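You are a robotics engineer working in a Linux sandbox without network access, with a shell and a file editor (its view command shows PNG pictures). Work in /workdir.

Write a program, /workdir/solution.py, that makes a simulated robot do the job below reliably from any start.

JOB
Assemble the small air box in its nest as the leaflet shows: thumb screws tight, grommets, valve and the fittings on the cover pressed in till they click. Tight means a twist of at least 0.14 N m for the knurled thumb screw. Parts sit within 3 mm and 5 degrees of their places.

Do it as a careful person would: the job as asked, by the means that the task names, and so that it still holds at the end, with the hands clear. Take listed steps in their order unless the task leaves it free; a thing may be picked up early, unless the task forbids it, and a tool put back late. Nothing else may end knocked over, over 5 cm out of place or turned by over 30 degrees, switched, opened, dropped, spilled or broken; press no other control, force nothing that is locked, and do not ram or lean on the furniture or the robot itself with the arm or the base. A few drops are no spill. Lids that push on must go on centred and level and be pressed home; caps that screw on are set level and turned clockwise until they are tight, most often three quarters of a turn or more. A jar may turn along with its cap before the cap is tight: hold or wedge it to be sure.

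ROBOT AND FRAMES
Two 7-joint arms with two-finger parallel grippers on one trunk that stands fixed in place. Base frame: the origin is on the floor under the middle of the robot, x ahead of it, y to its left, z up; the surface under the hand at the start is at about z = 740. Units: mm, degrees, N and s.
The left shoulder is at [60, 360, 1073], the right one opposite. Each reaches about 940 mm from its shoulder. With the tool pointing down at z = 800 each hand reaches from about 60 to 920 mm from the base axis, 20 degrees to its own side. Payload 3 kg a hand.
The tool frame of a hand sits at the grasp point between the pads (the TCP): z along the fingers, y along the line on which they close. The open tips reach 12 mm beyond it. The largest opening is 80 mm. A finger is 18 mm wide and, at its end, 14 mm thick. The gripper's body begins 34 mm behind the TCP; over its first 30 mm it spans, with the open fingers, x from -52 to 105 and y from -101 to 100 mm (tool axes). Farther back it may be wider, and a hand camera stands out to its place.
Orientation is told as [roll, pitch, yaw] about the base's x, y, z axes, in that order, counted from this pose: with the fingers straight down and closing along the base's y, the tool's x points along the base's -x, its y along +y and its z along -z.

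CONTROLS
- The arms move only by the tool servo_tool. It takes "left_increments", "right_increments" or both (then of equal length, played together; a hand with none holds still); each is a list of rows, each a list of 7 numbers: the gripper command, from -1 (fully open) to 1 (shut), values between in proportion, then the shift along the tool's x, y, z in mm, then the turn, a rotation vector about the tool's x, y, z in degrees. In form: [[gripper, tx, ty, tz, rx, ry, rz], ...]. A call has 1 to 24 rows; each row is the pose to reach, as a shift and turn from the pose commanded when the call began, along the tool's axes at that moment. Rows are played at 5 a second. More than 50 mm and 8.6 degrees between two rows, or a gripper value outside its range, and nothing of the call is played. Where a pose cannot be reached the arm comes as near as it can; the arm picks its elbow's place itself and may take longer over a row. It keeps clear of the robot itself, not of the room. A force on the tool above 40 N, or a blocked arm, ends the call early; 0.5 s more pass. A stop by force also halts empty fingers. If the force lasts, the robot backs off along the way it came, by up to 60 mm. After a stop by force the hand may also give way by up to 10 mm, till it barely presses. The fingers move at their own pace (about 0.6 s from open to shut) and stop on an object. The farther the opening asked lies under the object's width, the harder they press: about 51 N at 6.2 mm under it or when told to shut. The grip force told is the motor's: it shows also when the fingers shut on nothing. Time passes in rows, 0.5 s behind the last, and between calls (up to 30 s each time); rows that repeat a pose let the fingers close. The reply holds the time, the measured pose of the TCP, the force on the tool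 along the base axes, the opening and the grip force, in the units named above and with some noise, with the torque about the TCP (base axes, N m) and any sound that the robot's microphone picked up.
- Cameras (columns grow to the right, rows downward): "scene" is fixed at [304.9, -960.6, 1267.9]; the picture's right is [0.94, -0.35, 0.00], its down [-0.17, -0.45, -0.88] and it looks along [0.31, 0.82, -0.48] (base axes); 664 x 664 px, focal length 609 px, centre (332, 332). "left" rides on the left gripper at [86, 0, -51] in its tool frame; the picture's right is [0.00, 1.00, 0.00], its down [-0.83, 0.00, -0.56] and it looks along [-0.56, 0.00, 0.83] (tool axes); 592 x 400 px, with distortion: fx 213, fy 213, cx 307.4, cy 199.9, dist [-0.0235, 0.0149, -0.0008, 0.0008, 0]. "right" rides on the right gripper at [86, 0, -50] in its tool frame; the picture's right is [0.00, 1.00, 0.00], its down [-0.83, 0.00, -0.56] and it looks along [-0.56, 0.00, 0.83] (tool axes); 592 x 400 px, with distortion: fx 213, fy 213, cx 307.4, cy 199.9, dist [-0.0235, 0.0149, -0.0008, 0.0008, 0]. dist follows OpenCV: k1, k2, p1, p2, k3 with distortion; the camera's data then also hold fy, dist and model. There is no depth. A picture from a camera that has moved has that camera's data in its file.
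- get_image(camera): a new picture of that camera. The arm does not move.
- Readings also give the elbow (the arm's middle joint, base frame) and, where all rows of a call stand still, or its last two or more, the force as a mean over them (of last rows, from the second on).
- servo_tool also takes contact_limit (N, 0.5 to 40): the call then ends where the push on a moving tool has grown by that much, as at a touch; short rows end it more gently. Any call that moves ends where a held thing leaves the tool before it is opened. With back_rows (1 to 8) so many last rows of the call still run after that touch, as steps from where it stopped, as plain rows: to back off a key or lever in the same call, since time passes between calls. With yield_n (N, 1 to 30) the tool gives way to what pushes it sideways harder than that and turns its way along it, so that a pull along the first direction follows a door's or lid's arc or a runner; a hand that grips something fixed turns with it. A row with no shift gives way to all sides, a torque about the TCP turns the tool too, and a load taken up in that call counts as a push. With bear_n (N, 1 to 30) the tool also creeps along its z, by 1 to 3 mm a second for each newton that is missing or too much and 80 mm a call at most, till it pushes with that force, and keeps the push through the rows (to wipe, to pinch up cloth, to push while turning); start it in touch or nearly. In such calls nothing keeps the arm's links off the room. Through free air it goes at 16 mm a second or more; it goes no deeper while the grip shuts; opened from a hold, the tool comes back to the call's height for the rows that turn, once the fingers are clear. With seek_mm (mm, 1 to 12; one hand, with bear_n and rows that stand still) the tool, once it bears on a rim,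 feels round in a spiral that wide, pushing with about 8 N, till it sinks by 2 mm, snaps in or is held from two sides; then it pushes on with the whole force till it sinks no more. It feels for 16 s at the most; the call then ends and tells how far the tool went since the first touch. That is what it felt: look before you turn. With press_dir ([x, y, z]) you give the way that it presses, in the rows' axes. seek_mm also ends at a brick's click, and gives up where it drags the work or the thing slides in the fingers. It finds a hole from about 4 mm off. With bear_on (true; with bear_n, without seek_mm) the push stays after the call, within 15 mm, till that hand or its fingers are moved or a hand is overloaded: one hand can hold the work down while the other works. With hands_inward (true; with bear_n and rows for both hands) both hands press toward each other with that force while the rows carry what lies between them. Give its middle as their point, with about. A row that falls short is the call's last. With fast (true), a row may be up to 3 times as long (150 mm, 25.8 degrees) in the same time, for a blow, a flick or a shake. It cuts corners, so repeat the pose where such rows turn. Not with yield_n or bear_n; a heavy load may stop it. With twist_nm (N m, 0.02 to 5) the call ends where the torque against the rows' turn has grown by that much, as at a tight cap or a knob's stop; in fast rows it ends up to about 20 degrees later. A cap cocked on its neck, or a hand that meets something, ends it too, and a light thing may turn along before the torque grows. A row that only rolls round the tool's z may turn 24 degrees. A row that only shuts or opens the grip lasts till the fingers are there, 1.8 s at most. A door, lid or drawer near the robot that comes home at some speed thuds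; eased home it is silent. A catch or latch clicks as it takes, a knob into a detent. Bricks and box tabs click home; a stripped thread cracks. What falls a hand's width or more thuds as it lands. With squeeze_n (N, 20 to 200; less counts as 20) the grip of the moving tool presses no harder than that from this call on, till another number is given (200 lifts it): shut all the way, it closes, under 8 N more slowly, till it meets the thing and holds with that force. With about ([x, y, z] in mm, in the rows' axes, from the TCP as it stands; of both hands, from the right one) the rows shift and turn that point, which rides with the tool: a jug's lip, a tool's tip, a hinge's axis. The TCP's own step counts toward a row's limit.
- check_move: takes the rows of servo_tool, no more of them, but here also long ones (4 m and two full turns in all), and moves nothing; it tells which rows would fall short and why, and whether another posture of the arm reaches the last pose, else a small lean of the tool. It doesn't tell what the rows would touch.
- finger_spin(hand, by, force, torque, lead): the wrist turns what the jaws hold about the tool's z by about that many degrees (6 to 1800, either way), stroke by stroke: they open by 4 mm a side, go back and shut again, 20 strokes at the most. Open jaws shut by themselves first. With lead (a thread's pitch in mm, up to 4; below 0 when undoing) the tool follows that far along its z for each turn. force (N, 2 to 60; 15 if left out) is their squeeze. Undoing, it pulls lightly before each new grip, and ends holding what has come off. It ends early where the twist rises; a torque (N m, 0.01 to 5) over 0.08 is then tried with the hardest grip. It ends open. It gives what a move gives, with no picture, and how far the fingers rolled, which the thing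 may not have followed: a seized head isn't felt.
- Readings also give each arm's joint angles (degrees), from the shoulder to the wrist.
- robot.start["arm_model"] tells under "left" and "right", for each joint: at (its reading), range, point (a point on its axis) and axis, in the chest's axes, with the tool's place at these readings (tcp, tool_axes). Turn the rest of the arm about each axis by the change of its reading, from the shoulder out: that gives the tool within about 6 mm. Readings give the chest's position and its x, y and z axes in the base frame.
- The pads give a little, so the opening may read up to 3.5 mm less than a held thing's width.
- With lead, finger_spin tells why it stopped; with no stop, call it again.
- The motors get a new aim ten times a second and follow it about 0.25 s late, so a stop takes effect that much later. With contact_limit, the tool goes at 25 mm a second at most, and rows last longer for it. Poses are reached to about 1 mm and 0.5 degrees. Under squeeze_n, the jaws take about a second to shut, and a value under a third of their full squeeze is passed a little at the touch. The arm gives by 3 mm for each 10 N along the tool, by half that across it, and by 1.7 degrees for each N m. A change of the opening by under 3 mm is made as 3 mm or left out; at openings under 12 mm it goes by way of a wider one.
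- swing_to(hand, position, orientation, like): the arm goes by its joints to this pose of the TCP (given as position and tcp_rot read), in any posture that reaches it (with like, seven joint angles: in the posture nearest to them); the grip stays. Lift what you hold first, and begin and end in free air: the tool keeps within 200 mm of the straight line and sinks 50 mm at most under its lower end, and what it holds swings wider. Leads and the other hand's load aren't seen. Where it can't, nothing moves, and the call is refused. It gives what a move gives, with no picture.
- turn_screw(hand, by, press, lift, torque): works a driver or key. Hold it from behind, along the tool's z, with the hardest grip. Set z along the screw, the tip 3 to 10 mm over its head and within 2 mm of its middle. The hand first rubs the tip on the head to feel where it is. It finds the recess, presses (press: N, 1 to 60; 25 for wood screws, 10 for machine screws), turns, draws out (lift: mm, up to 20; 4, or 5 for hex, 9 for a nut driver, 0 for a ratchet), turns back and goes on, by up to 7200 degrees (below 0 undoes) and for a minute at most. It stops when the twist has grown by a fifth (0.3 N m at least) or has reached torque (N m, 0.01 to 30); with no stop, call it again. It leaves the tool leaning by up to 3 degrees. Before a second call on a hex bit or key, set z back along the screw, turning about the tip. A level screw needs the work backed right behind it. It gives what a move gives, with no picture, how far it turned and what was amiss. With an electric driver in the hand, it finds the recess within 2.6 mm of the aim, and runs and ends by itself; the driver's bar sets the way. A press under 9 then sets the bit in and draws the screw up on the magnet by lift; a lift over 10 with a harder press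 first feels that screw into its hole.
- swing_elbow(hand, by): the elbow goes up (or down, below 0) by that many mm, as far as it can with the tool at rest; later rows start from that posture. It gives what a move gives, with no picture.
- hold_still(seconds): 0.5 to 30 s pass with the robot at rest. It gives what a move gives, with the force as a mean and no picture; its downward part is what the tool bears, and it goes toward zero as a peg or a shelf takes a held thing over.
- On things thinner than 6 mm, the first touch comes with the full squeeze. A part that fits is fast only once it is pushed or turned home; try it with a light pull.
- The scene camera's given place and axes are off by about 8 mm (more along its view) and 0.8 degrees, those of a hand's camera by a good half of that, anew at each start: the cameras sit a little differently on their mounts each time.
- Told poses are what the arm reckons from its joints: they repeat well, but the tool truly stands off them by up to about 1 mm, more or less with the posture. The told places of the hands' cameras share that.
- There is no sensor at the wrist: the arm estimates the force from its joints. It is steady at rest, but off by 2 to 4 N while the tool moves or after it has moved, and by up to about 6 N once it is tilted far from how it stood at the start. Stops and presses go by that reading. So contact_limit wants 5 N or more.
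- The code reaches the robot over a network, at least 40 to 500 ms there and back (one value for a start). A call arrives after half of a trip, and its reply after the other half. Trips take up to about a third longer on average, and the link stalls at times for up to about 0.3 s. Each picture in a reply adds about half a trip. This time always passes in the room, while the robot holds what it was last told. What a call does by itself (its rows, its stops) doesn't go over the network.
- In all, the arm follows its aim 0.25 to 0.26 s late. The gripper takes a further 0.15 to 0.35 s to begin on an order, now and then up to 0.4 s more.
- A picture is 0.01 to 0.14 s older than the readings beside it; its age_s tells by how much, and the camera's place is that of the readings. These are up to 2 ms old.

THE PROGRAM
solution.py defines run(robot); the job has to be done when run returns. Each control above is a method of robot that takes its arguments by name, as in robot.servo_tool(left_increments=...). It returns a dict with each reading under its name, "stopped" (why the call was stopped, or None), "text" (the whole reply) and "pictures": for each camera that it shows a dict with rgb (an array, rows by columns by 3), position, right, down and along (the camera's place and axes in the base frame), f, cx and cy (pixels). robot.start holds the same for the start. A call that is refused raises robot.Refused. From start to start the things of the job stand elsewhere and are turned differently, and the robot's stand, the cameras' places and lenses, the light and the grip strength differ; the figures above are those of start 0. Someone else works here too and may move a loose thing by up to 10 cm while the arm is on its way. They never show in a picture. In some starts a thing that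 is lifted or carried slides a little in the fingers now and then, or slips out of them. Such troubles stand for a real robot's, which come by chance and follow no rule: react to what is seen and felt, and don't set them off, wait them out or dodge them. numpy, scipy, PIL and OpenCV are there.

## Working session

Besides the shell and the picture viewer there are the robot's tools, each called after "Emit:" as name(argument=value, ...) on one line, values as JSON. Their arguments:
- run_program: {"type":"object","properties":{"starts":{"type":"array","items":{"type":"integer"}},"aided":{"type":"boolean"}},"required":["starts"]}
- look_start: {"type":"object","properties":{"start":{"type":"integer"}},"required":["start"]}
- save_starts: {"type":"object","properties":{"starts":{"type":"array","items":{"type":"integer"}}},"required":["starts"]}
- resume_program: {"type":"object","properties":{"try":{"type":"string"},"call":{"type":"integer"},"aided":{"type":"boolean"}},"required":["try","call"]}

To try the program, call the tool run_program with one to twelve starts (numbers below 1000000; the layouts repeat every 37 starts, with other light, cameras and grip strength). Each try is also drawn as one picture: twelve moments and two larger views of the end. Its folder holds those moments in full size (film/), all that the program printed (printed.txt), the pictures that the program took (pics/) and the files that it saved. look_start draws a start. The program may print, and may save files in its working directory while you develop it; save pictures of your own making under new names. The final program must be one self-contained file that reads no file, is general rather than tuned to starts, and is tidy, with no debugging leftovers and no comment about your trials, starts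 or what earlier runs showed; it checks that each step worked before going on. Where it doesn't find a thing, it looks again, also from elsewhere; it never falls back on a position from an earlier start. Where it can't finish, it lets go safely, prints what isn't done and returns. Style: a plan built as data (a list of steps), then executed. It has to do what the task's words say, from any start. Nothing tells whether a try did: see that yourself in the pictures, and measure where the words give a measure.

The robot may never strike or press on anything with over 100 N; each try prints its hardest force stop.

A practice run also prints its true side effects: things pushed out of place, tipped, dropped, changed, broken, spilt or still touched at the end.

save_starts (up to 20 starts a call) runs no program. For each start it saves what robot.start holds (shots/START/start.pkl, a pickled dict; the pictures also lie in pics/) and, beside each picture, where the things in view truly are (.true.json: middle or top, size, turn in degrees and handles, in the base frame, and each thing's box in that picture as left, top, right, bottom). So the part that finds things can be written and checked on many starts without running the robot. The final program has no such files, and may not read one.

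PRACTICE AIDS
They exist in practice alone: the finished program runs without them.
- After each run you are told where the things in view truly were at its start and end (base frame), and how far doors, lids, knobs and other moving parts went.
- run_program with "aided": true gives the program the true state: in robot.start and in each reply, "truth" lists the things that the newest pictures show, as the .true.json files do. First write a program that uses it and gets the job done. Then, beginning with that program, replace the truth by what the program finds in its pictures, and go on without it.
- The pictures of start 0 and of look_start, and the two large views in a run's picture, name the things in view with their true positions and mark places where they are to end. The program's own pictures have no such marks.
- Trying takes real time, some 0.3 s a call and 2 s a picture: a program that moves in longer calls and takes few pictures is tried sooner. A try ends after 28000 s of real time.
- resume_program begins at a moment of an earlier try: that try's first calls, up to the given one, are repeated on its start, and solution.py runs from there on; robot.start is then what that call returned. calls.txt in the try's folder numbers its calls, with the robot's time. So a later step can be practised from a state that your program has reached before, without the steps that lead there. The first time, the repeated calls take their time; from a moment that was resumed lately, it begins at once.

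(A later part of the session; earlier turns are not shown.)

```bash
cd /workdir; ls; wc -l src/*; cat mk.sh; cat src/10_geom.py src/20_shape.py src/25_parts.py
```

```text
SEIS
exp
log.txt
mk.sh
pics
runs
shots
solution.py
src
src_c10
src_c11
src_c4
src_c5
src_c6
src_c7
src_c9
start0
tools
v
    91 src/10_geom.py
   150 src/20_shape.py
   102 src/25_parts.py
    98 src/28_hand.py
   252 src/30_view.py
   179 src/40_arm.py
   321 src/50_find.py
   235 src/60_plan.py
   221 src/65_bench.py
   502 src/70_job.py
    75 src/80_run.py
  2226 total
#!/bin/bash
# mk.sh [STOP [RUN STEP]] builds a logging solution.py; mk.sh final builds the plain one
cd /workdir
if [ "$1" = final ]; then cat src/[1-8]*.py > solution.py; else
cat src/[1-8]*.py exp/debug.py > solution.py; echo "STOP=${1:-99}" >> solution.py
if [ -n "$2" ]; then r=$2; echo "RESUME=('$r',$3)" >> solution.py; python3 -c "import pickle;print('$r call',pickle.load(open('runs/$r/state$3.pkl','rb'))['call'])"; else echo "RESUME=None" >> solution.py; fi; fi
python3 -c "import solution" && python3 -m pyflakes solution.py 2>/dev/null | head
import contextlib
import copy
import functools
import itertools
from collections import Counter
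from dataclasses import dataclass
from types import SimpleNamespace

import cv2
import numpy as np
from scipy import ndimage, sparse
from scipy.spatial import KDTree
from scipy.spatial.transform import Rotation

cv2.setNumThreads(1)

# ------------------------------------------------------------------ geometry

X, Y, Z = np.eye(3)
DOWN = np.diag([-1.0, 1.0, -1.0])       # the tool's axes at roll = pitch = yaw = 0
TABLE = 740.0


def unit(v):
    return v / np.maximum(np.linalg.norm(v, axis=-1, keepdims=True), 1e-9)


def turn(axis, degrees):
    return Rotation.from_rotvec(np.multiply.outer(np.radians(degrees), axis)).as_matrix()


def rotvec(R):
    return Rotation.from_matrix(R).as_rotvec(degrees=True)


def angle(a, b):
    return np.degrees(np.arccos(np.clip(np.sum(unit(a) * unit(b), -1), -1, 1)))


def swing(a, b):
    """The least rotation that takes direction a to direction b."""
    axis = np.cross(a, b)
    if np.linalg.norm(axis) < 1e-6:
        axis = np.cross(a, X if abs(a[0]) < 0.9 else Y)
    return turn(unit(axis), angle(a, b))


def frame(p=(0, 0, 0), R=np.eye(3)):
    T = np.zeros(np.broadcast_shapes(np.shape(p)[:-1], np.shape(R)[:-2]) + (4, 4))
    T[..., :3, :3], T[..., :3, 3], T[..., 3, 3] = R, p, 1
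    return T


def flat(x, y, z, yaw=0.0):
    return frame((x, y, z), turn(Z, yaw))


def inverse(T):
    R = np.swapaxes(T[..., :3, :3], -1, -2)
    return frame(-(R @ T[..., :3, 3:])[..., 0], R)


def place(T, points):
    return np.asarray(points, float) @ T[:3, :3].T + T[:3, 3]


def shifted(T, by):
    return frame(T[..., :3, 3] + by, T[..., :3, :3])


def raised(T, by):
    return shifted(T, by * Z)


def twisted(T, R, about):
    """T turned by R about a point."""
    return frame(about + R @ (T[:3, 3] - about), R @ T[:3, :3])


def heading(T):
    return np.degrees(np.arctan2(T[1, 0], T[0, 0]))


def tilt(T):
    return angle(T[..., :3, 2], Z)


def gap(A, B):
    """Distance and angle between two frames."""
    return np.linalg.norm(A[:3, 3] - B[:3, 3]), np.linalg.norm(rotvec(A[:3, :3].T @ B[:3, :3]))


# -------------------------------------------------------------------- shapes

class Piece:
    """A convex body between two polygons. It hides and blocks if solid, and shows edges if drawn."""

    def __init__(self, low, high, at=(0, 0), T=np.eye(4), solid=True, drawn=True, hole=False, colour=None):
        self.low, self.high = place(T, low + (*at, 0)), place(T, high + (*at, 0))
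        self.solid, self.drawn, self.hole, self.colour = solid and not hole, drawn, hole, colour
        self.up = T[:3, 2]
        self.sides = unit(np.cross(np.roll(self.low, -1, 0) - self.low, self.high - self.low))
        self.normals = np.vstack([self.sides, self.up, -self.up])
        self.offsets = np.sum(self.normals * np.vstack([self.low, self.high[0], self.low[0]]), 1)

    def depth(self, points):
        return np.min(self.offsets - points @ self.normals.T, axis=1)

    def wire(self):
        """The corners, and points along the long edges."""
        edges = self.edges(30)
        return np.vstack([self.low, self.high, edges[edges[:, -1] > 20, :3]])

    def edges(self, step):
        """Rows of point, tangent, the two faces' normals and the length that each stands for."""
        up = np.broadcast_to(self.up, self.low.shape)
        sets = [(self.high, np.roll(self.high, -1, 0), up, up if self.hole else self.sides)]
        if not self.hole:
            sets += [(self.low, np.roll(self.low, -1, 0), -up, self.sides),
                     (self.low, self.high, np.roll(self.sides, 1, 0), self.sides)]
        a, b, n1, n2 = map(np.vstack, zip(*sets))
        length = np.linalg.norm(b - a, axis=1)
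        count = np.maximum(1, (length / step + 0.43).astype(int))
        i = np.repeat(np.arange(len(a)), count)
        t = np.concatenate([(np.arange(n) + 0.5) / n for n in count])[:, None]
        return np.c_[a[i] + (b - a)[i] * t, unit(b - a)[i], n1[i], n2[i], (length / count)[i]]

    def surface(self, step):
        """Rows of point and normal, spread over the faces."""
        def spread(a, b, count):
            return a + (b - a) * np.linspace(0, 1, count)[:, None, None]

        def count(a, b):
            return int(np.linalg.norm(a - b, axis=-1).max() / step) + 2

        rows = []
        for i, normal in enumerate(self.sides):
            a, b = np.array([self.low[i], self.high[i]]), np.array([self.low[i - len(self.low) + 1],
                                                                     self.high[i - len(self.low) + 1]])
            rims = spread(a, b, count(a, b))[:-1]
            rows.append((spread(rims[:, 0], rims[:, 1], count(*a)), normal))
        rims = np.vstack([wall[[0, -1]].transpose(1, 0, 2) for wall, _ in rows])
        for rim, normal in ((rims[:, 0], -self.up), (rims[:, 1], self.up)):
            rows.append((spread(rim, rim.mean(0), count(rim, rim.mean(0))), normal))
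        rows = np.vstack([np.c_[p.reshape(-1, 3), np.tile(n, (p.size // 3, 1))] for p, n in rows])
        cells = np.c_[np.round(rows[:, :3] / (0.8 * step)), np.round(rows[:, 3:] @ self.up)]
        return rows[np.sort(np.unique(cells, axis=0, return_index=True)[1])]


def rod(z0, z1, d0, d1=None, sides=24, **options):
    """A cylinder or cone, by its heights and diameters."""
    a = (np.arange(sides) + 0.5) * 2 * np.pi / sides
    ring = np.c_[np.cos(a), np.sin(a), 0 * a] / (1 + np.cos(np.pi / sides))
    return Piece(ring * d0 + z0 * Z, ring * (d1 or d0) + z1 * Z, **options)


def slab(z0, z1, lx, ly, corner=0.0, taper=0.0, **options):
    """A block, by its heights and sides; its corners may be round and its top smaller."""
    def outline(less, z):
        points = []
        for k, sign in enumerate(((1, 1), (-1, 1), (-1, -1), (1, -1))):
            for a in np.radians(90 * k + np.linspace(0, 90, 5 if corner else 1)):
                middle = np.multiply(sign, (lx / 2 - corner - less, ly / 2 - corner - less))
                points.append((middle[0] + corner * np.cos(a), middle[1] + corner * np.sin(a), z))
        return np.array(points)
    return Piece(outline(0, z0), outline(taper, z1), **options)


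def bore(z, d, deep=30, **options):
    return rod(z - deep, z, d, hole=True, **options)


def window(z, lx, ly, corner=0.0, deep=1, **options):
    return slab(z - deep, z, lx, ly, corner, hole=True, **options)


def lathe(*steps):
    """Rods stacked along z; each step is (height of its top, diameter[, top diameter])."""
    return [rod(z0, *step) for z0, step in zip([0] + [s[0] for s in steps], steps)]


ALONG_X = frame(R=turn(Y, 90))          # lays a piece's z along x; its "at" is then (-z, y)


class Shape:
    """A rigid thing: samples of its edges and its surface, and the planes that bound it."""

    def __init__(self, pieces, step=2.0):
        self.solids, self.holes = [p for p in pieces if p.solid], [p for p in pieces if p.hole]
        self.normals = np.vstack([p.normals for p in self.solids])
        self.offsets = np.concatenate([p.offsets for p in self.solids])
        self.firsts = np.cumsum([0] + [len(p.offsets) for p in self.solids[:-1]])
        drawn = [(p, p.edges(step)) for p in pieces if p.drawn]
        rows = np.vstack([e for _, e in drawn])
        holes = np.concatenate([[p.hole] * len(e) for p, e in drawn])
        keep = self.depth(rows[:, :3] + 0.2 * unit(rows[:, 6:9] + rows[:, 9:12])) < 0
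        for a, b in ((6, 9), (9, 6)):       # where pieces join flush there is no edge
            keep &= holes | (self.depth(rows[:, :3] + 0.4 * rows[:, a:a + 3] - 0.1 * rows[:, b:b + 3]) < 0) \
                | (np.sum(rows[:, 6:9] * rows[:, 9:12], 1) > 0.8)
        self.points, self.tangents, self.face1, self.face2, self.lengths = np.split(rows[keep], [3, 6, 9, 12], 1)
        self.lengths = self.lengths[:, 0]
        self.sharp = holes[keep] | (np.sum(self.face1 * self.face2, 1) < 0.8)
        faces = [(p, p.surface(max(step, 2.5))) for p in self.solids]
        rows = np.vstack([s for _, s in faces])
        outer = self.depth(rows[:, :3] + 0.3 * rows[:, 3:]) < 0
        self.skin, self.skin_normals = rows[outer, :3], rows[outer, 3:]
        self.skin_colours = np.array([p.colour or "" for p, s in faces for _ in s])[outer]
        self.middle = (self.skin.min(0) + self.skin.max(0)) / 2
        self.radius = np.linalg.norm(self.skin - self.middle, axis=1).max()

    def depth(self, points):
        """How far points lie inside the shape (below 0: outside)."""
        return np.max([p.depth(points) for p in self.solids], axis=0)

    def blocks(self, points, deeper):
        """Which points lie that deep in the shape, and not in one of its holes."""
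        inside = self.depth(points) > deeper
        for hole in self.holes:
            inside[inside] = hole.depth(points[inside]) < -deeper
        return inside

    def hides(self, points, eye, slack=0.3):
        """Which points the shape hides from the eye (both in the shape's frame)."""
        if not len(points):
            return np.zeros(0, bool)
        normals, room = self.normals.astype("f4"), (self.offsets - slack - self.normals @ eye).astype("f4")
        closing = (points - eye).astype("f4") @ normals.T
        t = room / np.where(np.abs(closing) < 1e-6, np.float32(1e-6), closing)
        enter = np.maximum.reduceat(np.where(closing <= -1e-6, t, np.float32(0)), self.firsts, axis=1)
        leave = np.minimum.reduceat(np.where(closing > -1e-6, t, np.float32(1)), self.firsts, axis=1)
        return np.any(enter < leave, axis=1)

    def outline(self, eye):
        """The edge samples that the eye sees, and which of them are on the silhouette."""
        sight = eye - self.points
        front1, front2 = np.sum(self.face1 * sight, 1) > 0, np.sum(self.face2 * sight, 1) > 0
        i = np.flatnonzero((front1 != front2) | (self.sharp & front1))
        i = i[~self.hides(self.points[i], eye)]
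        return i, (front1 != front2)[i]


# --------------------------------------------------------------------- parts
# A part's z points up once it is fitted, and its origin is the middle of its underside.

SIGNS = (1, -1)
LUGS = [(70 * a, 77.1 * b) for a in SIGNS for b in SIGNS]
EARS = [(-118, -34), (118, -34), (118, 34)]
VALVE_BOSS, BUNG_BOSS, ELBOW_BOSS, SENSOR_BOSS, TUBE = (-55.9, -22.1), (-47.3, 27.6), (-57.6, -23.3), (-12.1, -18.1), (46, 0)


def walls(z0, z1, lx, ly, thick):
    """Four unseen walls inside a rectangle."""
    return [slab(z0, z1, lx - 6, thick, at=(0, s * (ly - thick) / 2), drawn=False) for s in SIGNS] \
        + [slab(z0, z1, thick, ly - 6, at=(s * (lx - thick) / 2, 0), drawn=False) for s in SIGNS]


def housing():
    pieces = [slab(0, 7.7, 282, 150.2, 7, colour="steel"), slab(7.7, 9.5, 178, 118, drawn=False),
              slab(59, 62, 195.7, 135.7, 11.8, solid=False), window(62, 174.5, 114.5, 7),
              rod(9.5, 19.3, 19.3, at=VALVE_BOSS), bore(19.3, 10.9, at=VALVE_BOSS),
              rod(-121, -88, 34, T=ALONG_X, at=(-33, 24)), slab(7.7, 22, 10, 20, at=(-96, -5), drawn=False),
              *walls(9.5, 59, 180, 120, 3), *walls(59, 62, 195.7, 135.7, 10.6)]
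    for at in LUGS:
        pieces += [rod(45, 62.2, 17.5, at=at, sides=16), bore(62.2, 4.4, at=at, sides=16),
                   slab(7.7, 24, 30, 10, at=np.sign(at) * (62, 65.5), drawn=False)]
    for x, y in EARS:
        pieces += [rod(21, 24.8, 29.8, at=(x, y)), bore(24.8, 15.5, at=(x, y)),
                   slab(21, 24.8, 28, 25, at=(np.sign(x) * 104, y), drawn=False),
                   slab(24.8, 36, 13, 25, at=(np.sign(x) * 96.5, y), drawn=False)]
    for x, s in itertools.product((-74, -21.2, -14.8, 30, 74), SIGNS):
        pieces.append(slab(9.5, 33.3, 2.7, 7, at=(x, s * 53.8)))
    return pieces


def cover():
    pieces = [slab(0, 7, 195.6, 135.6, 11.7), slab(7, 22.7, 180, 120, 11, taper=5), rod(22.7, 57.6, 44, at=TUBE),
              bore(57.6, 41.2, at=TUBE), slab(22.7, 31.7, 18.3, 24.1, 2, at=SENSOR_BOSS),
              window(31.7, 9.4, 13.5, deep=14, at=SENSOR_BOSS)]
    for at in LUGS:
        pieces += [rod(0, 10, 17.2, at=at, sides=16), bore(10, 6.1, at=at, sides=16)]
    for at in (BUNG_BOSS, ELBOW_BOSS):
        pieces += [rod(22.7, 31.5, 19, 16, at=at, sides=16), bore(31.5, 11.6, at=at, sides=16)]
    return pieces


def grid():
    pieces = [slab(0, 8.6, 171.1, 111.1, 6.7, solid=False), window(8.6, 164.1, 104.1, 3), slab(0, 9, 164, 10.7),
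              *walls(0, 8.6, 171.1, 111.1, 3.5)]
    for s in SIGNS:
        pieces += [slab(0, 8, 2.5, 104, at=(s * 27.9, 0)), slab(0, 6, 1.8, 104, at=(s * 57.6, 0))]
        pieces += [slab(0, 6, 54, 1.8, at=(s * 55, t * 27.8)) for t in SIGNS]
    return pieces


def trays():
    """The two trays that are screwed down behind the nest, in the housing's frame."""
    pieces = [slab(0, 19.3, 289.7, 95.9, 6, at=(0, 165.3)), slab(0, 12.3, 249.8, 95.7, 6, at=(290, 165.2)),
              window(12.3, 114.3, 3.6, deep=12, at=(231.8, 137.1)), window(12.3, 9.6, 13.6, deep=12, at=(198.2, 183.1)),
              bore(12.3, 13, at=(254, 185), sides=16)]
    for y, row in ((142.3, (15, 15, 15, 8.7, 8.7, 8.7)), (188.3, (11, 6.1, 6.1, 6.1, 6.1, 12.9))):
        pieces += [bore(19.3, d, at=(48 * k - 120, y), sides=16) for k, d in enumerate(row)]
    return pieces


def leaflet():
    """The leaflet on its stand, with some of its printed lines."""
    def strip(y0, y1, z):
        return np.array([(210, y1, z), (-210, y1, z), (-210, y0, z), (210, y0, z)])

    sheet = frame((0, 0, 5.3), turn(X, 60))
    return [Piece(strip(-2.5, 200, 0), strip(149, 153, 262.5), drawn=False), window(0, 420, 297, at=(0, 148.5), T=sheet),
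            window(0, 402, 87, at=(0, 51.5), T=sheet), window(0, 160.8, 87, at=(-40.2, 51.5), T=sheet)]


def room():
    """The back wall and the two cartons at it, in the housing's frame."""
    return [slab(0, 500, 1500, 20, at=(0, 447)), slab(0, 119, 142, 180, T=flat(610.3, 321.5, 0, 93.7), colour="card"),
            slab(0, 85, 130, 200, T=flat(-601.2, 330.8, 0, 83), colour="card")]


SHAPES = {
    "housing": Shape(housing(), 3),
    "trays": Shape(trays(), 4),
    "leaflet": Shape(leaflet(), 10),
    "room": Shape(room(), 25),
    "cover": Shape(cover(), 3),
    "grid": Shape(grid(), 3),
    "filter": Shape([slab(0, 19.9, 167.2, 106.2, 4, colour="paper"), slab(19.9, 22.7, 185.8, 125.7, 7.8, solid=False),
                     window(22.7, 161.8, 103.8, 3), *walls(19.9, 22.7, 185.8, 125.7, 11.5),
                     slab(19.9, 24.4, 110, 50, drawn=False), slab(22.7, 36, 50.9, 10.5)], 3),
    "baffle": Shape([slab(0, 21.4, 2.5, 111.5), slab(13.6, 22, 11.5, 39.2)]),
    "grommet": Shape(lathe((10.1, 13), (18, 21.6)) + [bore(18, 9.1)]),
    "bush": Shape(lathe((17.1, 7.2), (25, 13.4)) + [bore(25, 5.4)]),
    "valve": Shape(lathe((8, 9.2), (18, 15.5)) + [bore(18, 8.5)]),
    "screw": Shape(lathe((16.2, 4.9), (32.6, 11), (43, 21.3))),
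    "bung": Shape(lathe((8, 10.5), (10, 19), (21, 15.7))),
    "straightener": Shape(lathe((13.5, 39.2), (26, 11.9))),
    "cap": Shape(lathe((1.5, 55.1), (12, 51.1), (26.2, 41.3))),
    "elbow": Shape(lathe((8, 10.8), (10, 18.7), (27.5, 15.7), (30.5, 15.7, 10.7))
                   + [rod(0, 25.8, 10.6, T=ALONG_X, at=(-21.9, 0))]),
    "sensor": Shape([slab(0, 11.1, 12.6, 8.6), slab(11.1, 24.1, 26, 18.1), slab(14.5, 23.1, 14.1, 14.1, at=(20, 0), colour="blue")]),
}
```

```bash
cd /workdir; cat src/60_plan.py src/65_bench.py
```

```text
# ------------------------------------------------------------ planning grasps

@dataclass(frozen=True)
class Grip:
    """Two faces of a part: their middle, the part's axis that joins them, their distance and half their length."""
    middle: tuple
    axis: str
    width: float
    half: float
    price: float = 0.0


@dataclass(frozen=True)
class Handling:
    """How a kind of part is gripped and set down."""
    grips: tuple
    symmetry: int = 24      # how many turns about its axis look alike
    rests: tuple = (0, 90)  # the tilts at which it may be set down on the table
    rights: float = 8       # how far off such a tilt it may be let go
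    squeeze: float = 30
    squash: float = 0       # for soft parts: the share of their width to which the jaws close
    large: bool = False
    holes: tuple = ()       # where its underside comes to lie when it is stood in a hole of the trays


def waist(z0, z1, width, price=0.0):
    return Grip((0, 0, (z0 + z1) / 2), "y", width, (z1 - z0) / 2, price)


def ends(height, half):
    return Grip((0, 0, height / 2), "z", height, half, 0.8)


HANDLING = {
    "grommet": Handling((waist(10.1, 18, 21.6), waist(0, 10, 13, 0.8), ends(18, 6)), rests=(0, 90, 180), rights=16, squash=0.7),
    "bush": Handling((waist(17.1, 25, 13.4), waist(2, 14, 7.2, 0.8), ends(25, 3.5)), rests=(80,), rights=16),
    "valve": Handling((waist(8, 18, 15.5), waist(0, 8, 9.2, 0.8), ends(18, 4.5)), rests=(0, 90, 180), squash=0.76),
    "baffle": Handling((Grip((0, 0, 17.8), "x", 11.5, 4.2), *(Grip((0, s * 32, 16), "x", 2.5, 5, 1.5) for s in SIGNS)), 2, (0,), 0),
    "grid": Handling((waist(1, 9, 10.7), *(Grip((s * 42, 0, 5), "y", 10.7, 4, 1.5) for s in SIGNS),
                      *(Grip((0, s * 53.8, 4.6), "y", 3.5, 4, 4) for s in SIGNS),
                      *(Grip((s * 27.9, t * 18, 4.5), "x", 2.5, 3.5, 4) for s in SIGNS for t in SIGNS)),
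                     2, (0,), 0, 40, large=True),
    "filter": Handling((waist(23.5, 36, 10.5),), 2, (0,), 0, 40, large=True),
    "cover": Handling((Grip((*TUBE, 48), "x", 44, 9),), 1, (0,), 0, 50, large=True),
    "screw": Handling((waist(32.6, 43, 21.3), waist(16.5, 27, 11, 0.8), ends(43, 2.4)), rests=(75,), rights=16, squeeze=40),
    "bung": Handling((waist(11, 21, 15.7), waist(0, 7, 10.5, 0.8), ends(21, 5)), rests=(0, 98, 180)),
    "elbow": Handling((waist(13, 27, 15.7), Grip((9, 0, 21.9), "x", 33.7, 5), ends(30.5, 5)), 1, (90,), squeeze=40,
                      holes=((254, 185, 4.3), (-24, 142.3, 11.3), (-120, 142.3, 11.3))),
    "sensor": Handling((waist(11.1, 24.1, 18.1), Grip((7, 0, 18.8), "x", 40, 4.3), ends(24.1, 4.3)), 1, (0, 90), squeeze=40),
    "straightener": Handling((waist(14, 26, 11.9), waist(0, 13.5, 39.2, 0.8)), rests=(0,)),
    "cap": Handling((waist(12.8, 26.2, 41.3), waist(2, 12, 55.1, 1.5)), rests=(0,)),
}
OPENINGS = ((14, 0), (8, 0.4), (4.5, 1.5))      # how much wider than the part the jaws may open, and at what price

@functools.cache
def grasps_of(kind):
    """The ways to grip a part: tool poses in its frame, widths, and prices for how poorly the pads lie on it."""
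    handling, found = HANDLING[kind], []
    for grip in handling.grips:
        closing, boxes = {"x": turn(Z, 90), "y": np.eye(3), "z": turn(X, 90)}[grip.axis], finger_boxes(grip.width + 1)
        skin = SHAPES[kind].skin - grip.middle
        skin = skin[(abs(skin @ closing[:, 1]) > grip.width / 2) & (np.linalg.norm(skin, axis=1) < 65)]
        leans = np.arange(-180, 180, 15 if grip.price else 7.5)
        leans = leans[abs(leans) < (5 if grip.axis == "z" and handling.symmetry > 2 else 50 if handling.large else 181)]
        flips = (0, 180) if handling.symmetry == 1 or grip.axis == "z" else (0,)
        for flip, lean, x, z in itertools.product(flips, leans, (0, -2.5, 2.5, -5, 5), (5.5, 7.5, 9.5, 11.5)):
            R = closing @ turn(Z, flip) @ turn(Y, lean) @ DOWN
            line = np.linspace(-grip.half, grip.half, 21)[:, None] * (closing[:, 2] @ R) + (x, 0, z)
            on_pad = np.mean((abs(line[:, 0]) < 9) & (line[:, 2] < TIP))
            points = (skin @ R + (x, 0, z))[:, None]
            if on_pad * grip.half > 1.6 and not np.all((points > boxes[:, 0] - 0.3) & (points < boxes[:, 1] + 0.3), -1).any():
                found.append((frame(grip.middle - R @ (x, 0, z), R), grip.width,
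                              grip.price + 3 * (1 - on_pad) ** 2 + 0.2 * (x / 5) ** 2 + 0.02 * z))
    return tuple(map(np.array, zip(*found)))


@dataclass(eq=False)
class Site:
    """Where a part is, or is to go, and for each arm and grasp the price, pose and opening with which it is held there."""
    thing: Thing
    grasps: tuple
    prices: np.ndarray
    tools: np.ndarray
    openings: np.ndarray
    pinched: bool = False   # the hold is not on two faces, so the part may turn in it
    seat: object = None     # the seat that it is in, if it is in one


def stance_prices(tools, room, sore):
    """For each arm, the price of tool poses: for leaning, for being near its limits, and for having failed before."""
    lean, roll = angle(tools[:, :3, 2], -Z), angle(tools[:, :3, 1], Z) - 90
    failed = sum(np.all(abs(tools - tool)[:, :3] < (0.3, 0.3, 0.3, 20), (1, 2)) for tool in sore)
    return np.where(room > 0, 0.6 * (lean / 45) ** 2 + (roll / 22) ** 2 + 3 * failed + 1.5 * (1 - room / 15).clip(0) ** 2, np.inf)


def site(thing, arms, relief, sore=(), choice=None, slack=0, price=0.0, shy=False):
    """Works out a site for a choice of grasps, or for all. The hand may lean off a grasp by up to the slack.
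    A shy hand leaves room on the other one's side."""
    choice = choice or grasps_of(thing.kind)
    (grasps, widths, _), symmetry, pose = choice, HANDLING[thing.kind].symmetry, thing.pose
    if symmetry > 2:
        level = (Y if abs(tilt(pose) - 90) > 82 else np.cross(Z, pose[:3, 2])) @ pose[:3, :3]
        pose = pose @ flat(0, 0, 0, np.degrees(np.arctan2(-level[0], level[1])))
    held = (pose @ frame(R=turn(Z, np.arange(symmetry) * 360 / symmetry)))[:, None] @ grasps
    k, held, relief = np.nonzero(held[..., 2, 2] < 0)[1], held[held[..., 2, 2] < 0], relief.near(thing.middle, [thing])
    found = Site(thing, choice, np.full((len(arms), len(grasps)), np.inf), np.zeros((len(arms), len(grasps), 4, 4)),
                 np.zeros((len(arms), len(grasps))))
    for off in range(-slack, slack + 1, 8):
        tools = held @ twisted(np.eye(4), turn(Y, off), 8 * Z)
        i = np.flatnonzero((angle(tools[:, :3, 2], -Z) < 84) & (abs(angle(tools[:, :3, 1], Z) - 90) < 40))
        i = i[relief.spare(tools[i], BODY[::11], 0) > 0]
        room = np.array([arm.chain.solve(tools[i])[1] for arm in arms])
        i, room = i[room.max(0) > 0], room[:, room.max(0) > 0]
        tools, fingers, openings = tools[i], np.full(len(i), np.inf), np.zeros(len(i))
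        body = price + abs(off) / 11 + relief.crowding(tools, BODY, BODY_GRADES)
        for width, (wider, extra) in itertools.product(set(widths), OPENINGS):
            j, opening = np.flatnonzero((widths[k[i]] == width) & (body < np.inf) & (fingers > extra)), max(width + wider, 12)
            tried = extra + relief.crowding(tools[j], finger_points(opening), FINGER_GRADES)
            j, tried = j[tried < fingers[j]], tried[tried < fingers[j]]
            fingers[j], openings[j] = tried, opening
        for a, prices in enumerate(body + fingers + stance_prices(tools, room, sore)):
            prices += shy * (np.max(-arms[a].chain.side * tools[:, 1, :3] @ BODY.T, 1) - 55).clip(0) / 18
            j = np.argsort(prices)
            j = j[np.unique(k[i][j], return_index=True)[1]]
            j = j[prices[j] < found.prices[a, k[i][j]]]
            found.prices[a, k[i][j]], found.tools[a, k[i][j]], found.openings[a, k[i][j]] = prices[j], tools[j], openings[j]
    return found


def pad_contacts(points):
    """For sets of points in the tool frame: their least and greatest y between the pads, and a price for a poor hold."""
    x, y, z = np.moveaxis(points, -1, 0)
    inside, ends, centres, price = np.minimum(9 - abs(x), np.minimum(TIP - z, z + 6)), [], [], 0
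    for sign in (-1, 1):
        outer, pad, core = (np.where(inside > margin, sign * y, -99) for margin in (-1.2, 0, 1.8))
        weights = np.exp((pad - pad.max(1, keepdims=True)) / 0.6)
        ends.append(sign * pad.max(1))
        centres.append(np.c_[np.sum(weights * x, 1), np.sum(weights * z, 1)] / weights.sum(1, keepdims=True))
        slope, depth = (outer.max(1) - core.max(1)) / 3, np.max(inside * (weights > 0.25), 1)
        price += 4 * slope ** 2 + 0.1 * (6.5 - depth).clip(0) ** 2
    width = ends[1] - ends[0]
    askew = np.linalg.norm(centres[1] - centres[0], axis=1) / np.maximum(width, 1)
    return *ends, np.minimum(price + 5 * askew ** 2, 60) + 3 * (6.5 - width).clip(0, 9)


def pinch(thing, arms, bare, sore, random):
    """A site for a part in a tight spot, with one hold: the best that a random search over the hand's poses finds."""
    def crowding(relief, poses, points, grades):
        prices = relief.crowding(poses, points, grades)
        prices[prices == np.inf] = 14 - relief.spare(poses[prices == np.inf], points[::3], grades[-1][0]).clip(-30, 0) / 2
        return prices

    def jaws(relief, tools, openings, grades):
        return np.max([crowding(relief, shifted(T, openings[:, None] / 2 * T[:, :3, 1]), finger, grades)
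                       for T in (tools, tools @ flat(0, 0, 0, 180))], 0)

    def rate(genes):
        """A gene: yaw, lean and roll, a point near the fingertips, how far off centre the part is, and the play."""
        R = turn(Z, genes[:, 0]) @ turn(Y, genes[:, 1]) @ turn(X, genes[:, 2]) @ DOWN
        tcp = genes[:, 3:6] - 8 * R[:, :, 2]
        low, high, hold = pad_contacts((skin - tcp[:, None].astype("f4")) @ R.astype("f4"))
        tools = frame(tcp + ((low + high) / 2 + genes[:, 6])[:, None] * R[:, :, 1], R)
        widths, play = (high - low).clip(0), genes[:, 7].clip(3, 14)
        openings = (widths + play + 2 * abs(genes[:, 6])).clip(12, 80)
        prices = hold + 0.3 * abs(genes[:, 6]) + 1.5 * ((14 - play) / 9.5) ** 3 + crowding(relief, tools, BODY, BODY_GRADES) \
            + jaws(relief, tools, openings, FINGER_GRADES) + 0.5 * jaws(bare, tools, widths, FINGER_GRADES[2:])
        room = np.array([arm.chain.solve(tools)[1] for arm in arms])
        return prices + stance_prices(tools, room.clip(0.01), sore) + (room <= 0) * (14 - room / 5), tools, widths, openings

    skin, finger = thing.skin.astype("f4"), finger_points(0)[finger_points(0)[:, 1] >= 0]
    bare, relief = bare.near(thing.middle), bare.near(thing.middle, [thing])
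    genes = np.c_[random.uniform((0, -45, -35), (360, 70, 35), (3000, 3)), random.choice(skin, 3000), np.tile((0, 6), (3000, 1))]
    prices = np.concatenate([rate(batch)[0].min(0) for batch in np.split(genes, 6)])
    for count in np.geomspace(250, 8, 24).astype(int):      # each of the best goes on to the best of its offspring
        genes, prices = genes[np.argsort(prices)[:count]], np.sort(prices)[:count]
        scales = random.choice((0.25, 0.6, 1.5), (500 // count, count, 1)) * (8, 6, 5, 1.8, 1.8, 1.8, 0.5, 2)
        brood = genes + scales * random.normal(size=scales.shape)
        tried = np.vstack([prices, rate(brood.reshape(-1, 8))[0].min(0).reshape(-1, count)])
        genes, prices = np.vstack([genes[None], brood])[tried.argmin(0), np.arange(count)], tried.min(0)
    best = genes[[np.argmin(prices)]]
    prices, tools, widths, openings = rate(best)
    grasps = inverse(thing.pose) @ tools @ frame(-best[0, 6] * Y)
    return Site(thing, (grasps, widths, np.zeros(1)), np.where(prices < 14, prices, np.inf),
                np.array([tools] * len(arms)), np.array([openings] * len(arms)), True)


@dataclass(eq=False)
class Move:
    """A part carried from one site to another with one grasp."""
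    start: Site
    end: Site

    def __post_init__(self):
        prices = self.start.prices + self.end.prices + self.start.grasps[2]
        self.arm, k = np.unravel_index(np.argmin(prices), prices.shape)
        self.price, self.grasp, self.width = prices[self.arm, k], self.start.grasps[0][k], self.start.grasps[1][k]
        self.effort = self.start.prices[self.arm, k] + self.start.grasps[2][k]
        self.take, self.opening, self.give = self.start.tools[self.arm, k], self.start.openings[self.arm, k], self.end.tools[self.arm, k]


def free_spots(kind, arms, relief, box, count=3):
    """Places on the table with much room around them, in easy reach of both arms if there are such."""
    points = lattice(box, [TABLE], 20).reshape(-1, 3).astype(float)
    room = np.sum([relief.at(points, within) == TABLE for within in range(20, 141, 20)], 0) * 20.0
    reach = np.array([arm.chain.solve(frame(points + 20 * Z, DOWN))[1] for arm in arms]).clip(-20, 20)
    worth = np.where(room > SHAPES[kind].radius + 10, room + 2 * reach.sum(0), -np.inf)
    for _ in range(count):
        if worth.max() > -np.inf:
            yield points[np.argmax(worth)]
            worth[np.linalg.norm(points - points[np.argmax(worth)], axis=1) < 110] = -np.inf


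def resting(kind, spot, as_it_is=None):
    """The poses in which a part may be set down on a spot, with prices. It may also be let go as it is turned, a little above."""
    shape, handling = SHAPES[kind], HANDLING[kind]
    ways = [(turn(X, side * lean), 0) for lean in handling.rests for side in SIGNS[:1 + (handling.symmetry == 1 and lean > 0)]]
    for lying, drop in ways + [(as_it_is, drop) for drop in (1, 6, 12) if as_it_is is not None]:
        for yaw in [0] if handling.symmetry > 2 and abs(lying[2, 2]) > 0.9999 else range(0, 360, 30):
            R = turn(Z, yaw) @ lying
            pose = frame(spot - R @ shape.middle * (1, 1, 0) + Z * (drop - np.min(shape.skin @ R[2])), R)
            yield Thing(kind, shape, pose), 2 * bool(drop) + drop / 3


def cheapest_way(starts, ends, stops=(), toll=2.0):
    """The cheapest chain of moves from one of the starts to one of the ends, by way of stops at a toll each.
    A stop is a pair of sites: for setting the part down, and for taking it up again."""
    def price(way):
        return sum(move.price + toll for move in way)

    ways, found = {start: [] for start in starts}, []
    for _ in range(3):
        found += [way + [Move(here, end)] for here, way in ways.items() for end in ends]
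        ways = {up: min((way + [Move(here, down)] for here, way in ways.items()), key=price) for down, up in stops}
    return min((way for way in found if price(way) < np.inf), key=price, default=None)

# ------------------------------------------------------------------ the bench

OPTICS = np.array([(0, 1, 0), (-0.83, 0, -0.56), (-0.56, 0, 0.83)])     # a hand camera's right, down and along
SIGHT = turn(Y, -20) @ Z        # the middle of what it sees beyond the fingers
HAND = np.vstack([BODY[::3], finger_points(80)[::9], finger_points(12)[::9]])
HEADROOM = 66                   # hands and loads travel this far over the table at least, clear of anything not yet seen
FIXED = ("housing", "trays", *SCENERY)


def viewpoint(eye, yaw, lean):
    R = turn(Z, yaw) @ turn(Y, lean) @ DOWN
    return frame(eye - R @ CAMERA, R)


def around(point, reach):
    """The part of the bench within reach of a point."""
    return (max(point[0] - reach, BENCH[0]), min(point[0] + reach, BENCH[1]),
            max(point[1] - reach, BENCH[2]), min(point[1] + reach, BENCH[3]))


class Bench:
    """What is known of the things on the bench, and the means to get about among them and to look at them."""

    def __init__(self, robot, wanted):
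        self.wanted, self.heard = wanted, set()
        self.arms = [Arm(robot, side, self.heard) for side in ("left", "right")]
        self.things, self.fitted, self.refuted, self.last_seen = [], {}, [], {}
        self.obscure = set()        # kinds of which the whole bench has shown no clear one
        self.helper = None          # the arm that holds the box down, if one does, and the poses by which it draws back

    @property
    def whole(self):
        x, y = self.the("housing").pose[:2, 3]
        return x - 290, x + 380, y - 590, y + 500

    def the(self, kind):
        return next(t for t in self.things if t.kind == kind)

    def loose(self, kind=None):
        return [t for t in self.things if t.kind not in FIXED and t not in self.fitted.values() and kind in (None, t.kind)]

    def missing(self, kind):
        return self.wanted[kind] - sum(t.kind == kind for t in self.things)

    def beside(self, thing):
        return [t for t in self.things if t is not thing and np.linalg.norm(t.middle - thing.middle) < t.shape.radius + thing.shape.radius + 50]

    def relief(self, *without):
        return Relief(t for t in self.things if t not in without)

    def nearer_arm(self, point):
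        return self.arms[int(point[1] < self.the("housing").pose[1, 3])]

    def other(self, arm):
        return self.arms[arm is self.arms[0]]

    @staticmethod
    def clear(poses, points, relief):
        lowest = np.min(poses[:, 2, :3] @ points.T, 1) + poses[:, 2, 3]
        return (relief.spare(poses, points, 24) > 12) & (lowest > TABLE + HEADROOM)

    def go(self, arm, goal, opening=None):
        """Up, across at the lowest safe height, and down."""
        self.let_be()
        least = min(arm.chain.solve(arm.pose[None])[1][0], 0) - 2
        points, relief = np.vstack([HAND, arm.held.skin[::5]]) if arm.held else HAND, self.relief()
        detour = frame((450, (arm.pose[1, 3] + goal[1, 3]) / 2, 0), DOWN)
        for via, height in itertools.product(([], [detour]), np.arange(TABLE + HEADROOM, 1100, 15)):
            corners = [raised(T, max(height - T[2, 3], 0)) for T in (arm.pose, *via, goal)]
            across = corners[:1] + [T for pair in itertools.pairwise(corners) for T in arm.chain.sweep(*pair)]
            if self.clear(np.array(across), points, relief).all() and arm.chain.solve(np.array(across))[1][1:].min() > least:
                if corners[0][2, 3] > arm.pose[2, 3]:
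                    arm.move(corners[0])
                arm.raise_elbow()
                arm.follow(across[1:] + (corners[-1:] + between(corners[-1], goal, 30) if height > goal[2, 3] else []), opening)
                return
        raise Setback(f"no way for the {arm.side} hand")

    def let_be(self):
        """The hand that holds the box down draws back."""
        if self.helper:
            (arm, way_out), self.helper = self.helper, None
            for pose in way_out:
                arm.move(pose, speed=100)

    def park(self, arm):
        if not arm.parked:
            self.go(arm, arm.home, 80)
            if abs(arm.joints[2]) > 45:
                arm.unwind()

    def travel(self, arm, goal, opening=None):
        """One arm works at a time: the other makes way first. An arm whose shoulder has wound up goes by way of home."""
        self.park(self.other(arm))
        if abs(arm.joints[2]) > 110 and not arm.held:
            self.park(arm)
        self.go(arm, goal, opening)

    def look_round(self, arm, points, distances, count, relief):
        """So many pictures that show the points well and from different sides."""
        cells = np.unique(np.round((points - points.mean(0))[:, :2] / (0.45 * distances[0])), axis=0, return_inverse=True)[1].ravel()
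        aims = np.array([points[cells == k].mean(0) for k in range(cells.max() + 1)])
        R = (turn(Z, np.arange(0, 360, 30))[:, None] @ turn(Y, np.array([-25, -8, 10])) @ DOWN).reshape(-1, 3, 3)
        tools = np.concatenate([frame(aims[:, None] - R @ (CAMERA + d * SIGHT), R).reshape(-1, 4, 4) for d in distances])
        tools = tools[(arm.chain.solve(tools)[1] > 8) & self.clear(tools, HAND, self.relief())]
        postures, points = arm.chain.solve(np.concatenate([tools, [arm.pose]]))[0], points.astype("f4")
        rays = points - (tools[:, None, :3, :3] @ CAMERA + tools[:, None, :3, 3]).astype("f4")
        right, down, along = np.moveaxis(rays @ (tools[:, :3, :3] @ OPTICS.T).astype("f4"), -1, 0)
        shown = (abs(right) < 1.05 * along) & (down > -0.8 * along) & (down < 0.22 * along)
        for share in (0.03, 0.06, 0.1, 0.15, 0.21, 0.28, 0.4):
            shown &= relief.at(points - share * rays) < points[:, 2] - share * rays[..., 2]
        worth, rays = shown * np.minimum(distances[0] / np.linalg.norm(rays, axis=-1), 1) ** 2, unit(rays)
        gains, chosen = worth / (1 + abs(postures[:-1] - postures[-1]).max(1, keepdims=True) / 500).astype("f4"), []
        while len(chosen) < count and gains.any():
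            chosen.append(np.argmax(gains.sum(1)))
            gains *= 1 - worth[chosen[-1]] * (0.3 + 0.7 * np.sum(rays * rays[chosen[-1]], -1).clip(0) ** 6)
            gains[chosen[-1]] = 0
        views, here = [], -1
        while chosen:
            here = min(chosen, key=lambda c: max(gap(arm.pose, tools[c])[0] / 5, *abs(postures[c] - postures[here])))
            chosen.remove(here)
            with contextlib.suppress(Setback):
                self.travel(arm, tools[here], 80)
                views.append(arm.look())
        return views

    def look_over(self, box, distance, count, arms):
        """Pictures of a region, each arm taking the part on its side."""
        relief, points = self.relief(), lattice(box, [8], distance / 6).reshape(-1, 3).astype(float)
        points = points[Relief(t for t in self.things if t.kind in SCENERY).at(points, 10) == TABLE]
        points[:, 2] += relief.at(points)
        shares = [points[[len(arms) == 1 or self.nearer_arm(p) is arm for p in points]] for arm in arms]
        return [view for arm, share in zip(arms, shares) if len(share)
                for view in self.look_round(arm, share, (distance, 1.3 * distance), round(count * len(share) / len(points)), relief)]

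    def survey(self):
        """Finds the nest, corrects the cameras on it, and finds the parts."""
        views = []
        for arm, ys in ((self.arms[1], (-140, 30)), (self.arms[0], (300, 120)), (self.arms[1], (-330, -60))):
            for x, y in ((470, ys[0]), (600, ys[0]), (600, ys[1]), (470, ys[1])):
                self.travel(arm, viewpoint((x, y, TABLE + 220), 0, 15), 80)
                views.append(arm.look())
            station = find_station(views)
            if station[0].score > 0.2:
                break
        else:
            raise Setback("the housing is not to be seen")
        self.things = station + [Thing("room", SHAPES["room"], station[0].pose)] \
            + [Thing("leaflet", SHAPES["leaflet"], station[0].pose @ flat(x, 230, 0)) for x in (-28, 28)]
        views += self.look_over(self.whole, 225, 40, self.arms[::-1])
        calibrate(station, [v for v in views if np.linalg.norm(station[1].skin[::9] - v.eye, axis=1).min() < 270
                            or np.linalg.norm(station[0].middle - v.eye) < 270])
        self.the("room").pose, leaflet = station[0].pose, find_leaflet(views, station[0].pose)
        if leaflet.score > LIKELY:      # or else all the space in which it may stand is kept clear of
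            self.things[3:] = [leaflet]
        self.take_stock(views, self.whole)

    def take_stock(self, views, box, first=None):
        """Forgets the loose things that pictures of a region don't bear out, and looks in them for those that are missing."""
        for thing in self.loose():
            inside = np.all((box[::2] < thing.middle[:2] - 10) & (thing.middle[:2] + 10 < box[1::2]))
            if inside and self.measured(thing, views).score < (LIKELY if thing.kind in LARGE else CLEAR):
                self.forget(thing)
        for kind in (k for k in LARGE if k in self.wanted and self.missing(k)):
            thing = find_large(kind, views, self.things)
            if thing and thing.score > LIKELY:
                self.things.append(thing)
        wanted = {k: self.missing(k) for k in sorted(SMALL, key=lambda k: k != first)}
        self.things += find_small(wanted, views, self.things, box, self.refuted)

    def measured(self, thing, views):
        """A loose thing as new pictures show it."""
        others = self.beside(thing)
        views = nearest_views(thing, views, 5, others)
        if thing.kind in LARGE:
            return fit(thing, views, others, (9, 6, 4, 3, 2, 1.5))
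        relief = self.relief(thing)
        again = judged(fit(thing, views, others), views, others, relief)
        return max(at_rest(again, views, others, relief), best_near(thing.kind, thing.skin.mean(0), views, others, relief),
                   key=lambda t: t.score)

    def forget(self, thing):
        self.things.remove(thing)
        self.last_seen[thing.kind] = thing.middle

    def refute(self, thing):
        self.forget(thing)
        self.refuted.append(thing)

    def examine(self, arm, thing):
        """Has a close look at a loose thing, and at what stands beside it. False if that doesn't bear it out."""
        distances = np.array((150, 190, 240) if thing.shape.radius > 50 else (125, 155, 195, 250))
        seen, views, least = thing, [], LIKELY if thing.kind in self.obscure or thing.kind in LARGE else CLEAR
        for count, farther in ((3, 0), (4, 12)):
            views += self.look_round(arm, seen.skin[::len(seen.skin) // 30], distances + farther, count, self.relief(thing))
            seen = self.measured(thing, views)
            if not 0.27 < seen.score < 0.46:
                break
        for other in set(self.beside(thing)) & set(self.loose()):
            other.pose = self.sighted(other, views).pose
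        if seen.score < least:
            self.refute(thing)
            return False
        thing.pose, thing.score = seen.pose, seen.score
        return True

    def sighted(self, thing, views):
        """A thing whose pose is known well, as the hand sees it from where it is now."""
        seen = fit(thing, views, self.beside(thing), (4, 3, 2, 1.5), NEARLY, thing)
        return seen if seen.score > LIKELY and gap(seen.pose, thing.pose)[0] < 4 else thing

    def search(self, kind):
        """Looks for a part, first where one was last seen and then all over the bench. Pauses after each patch."""
        origin = self.the("housing").middle
        last = self.last_seen.get(kind, origin)
        patches = [origin + (x, y, 0) for x in (-180, 40, 260) for y in range(-520, 521, 260)]
        for middle in [last] * (kind in self.last_seen) + sorted(patches, key=lambda p: np.linalg.norm(p - last)):
            box = around(middle, 150)
            self.take_stock(self.look_over(box, 175, 8, [self.nearer_arm(middle)]), box, kind)
            yield
```

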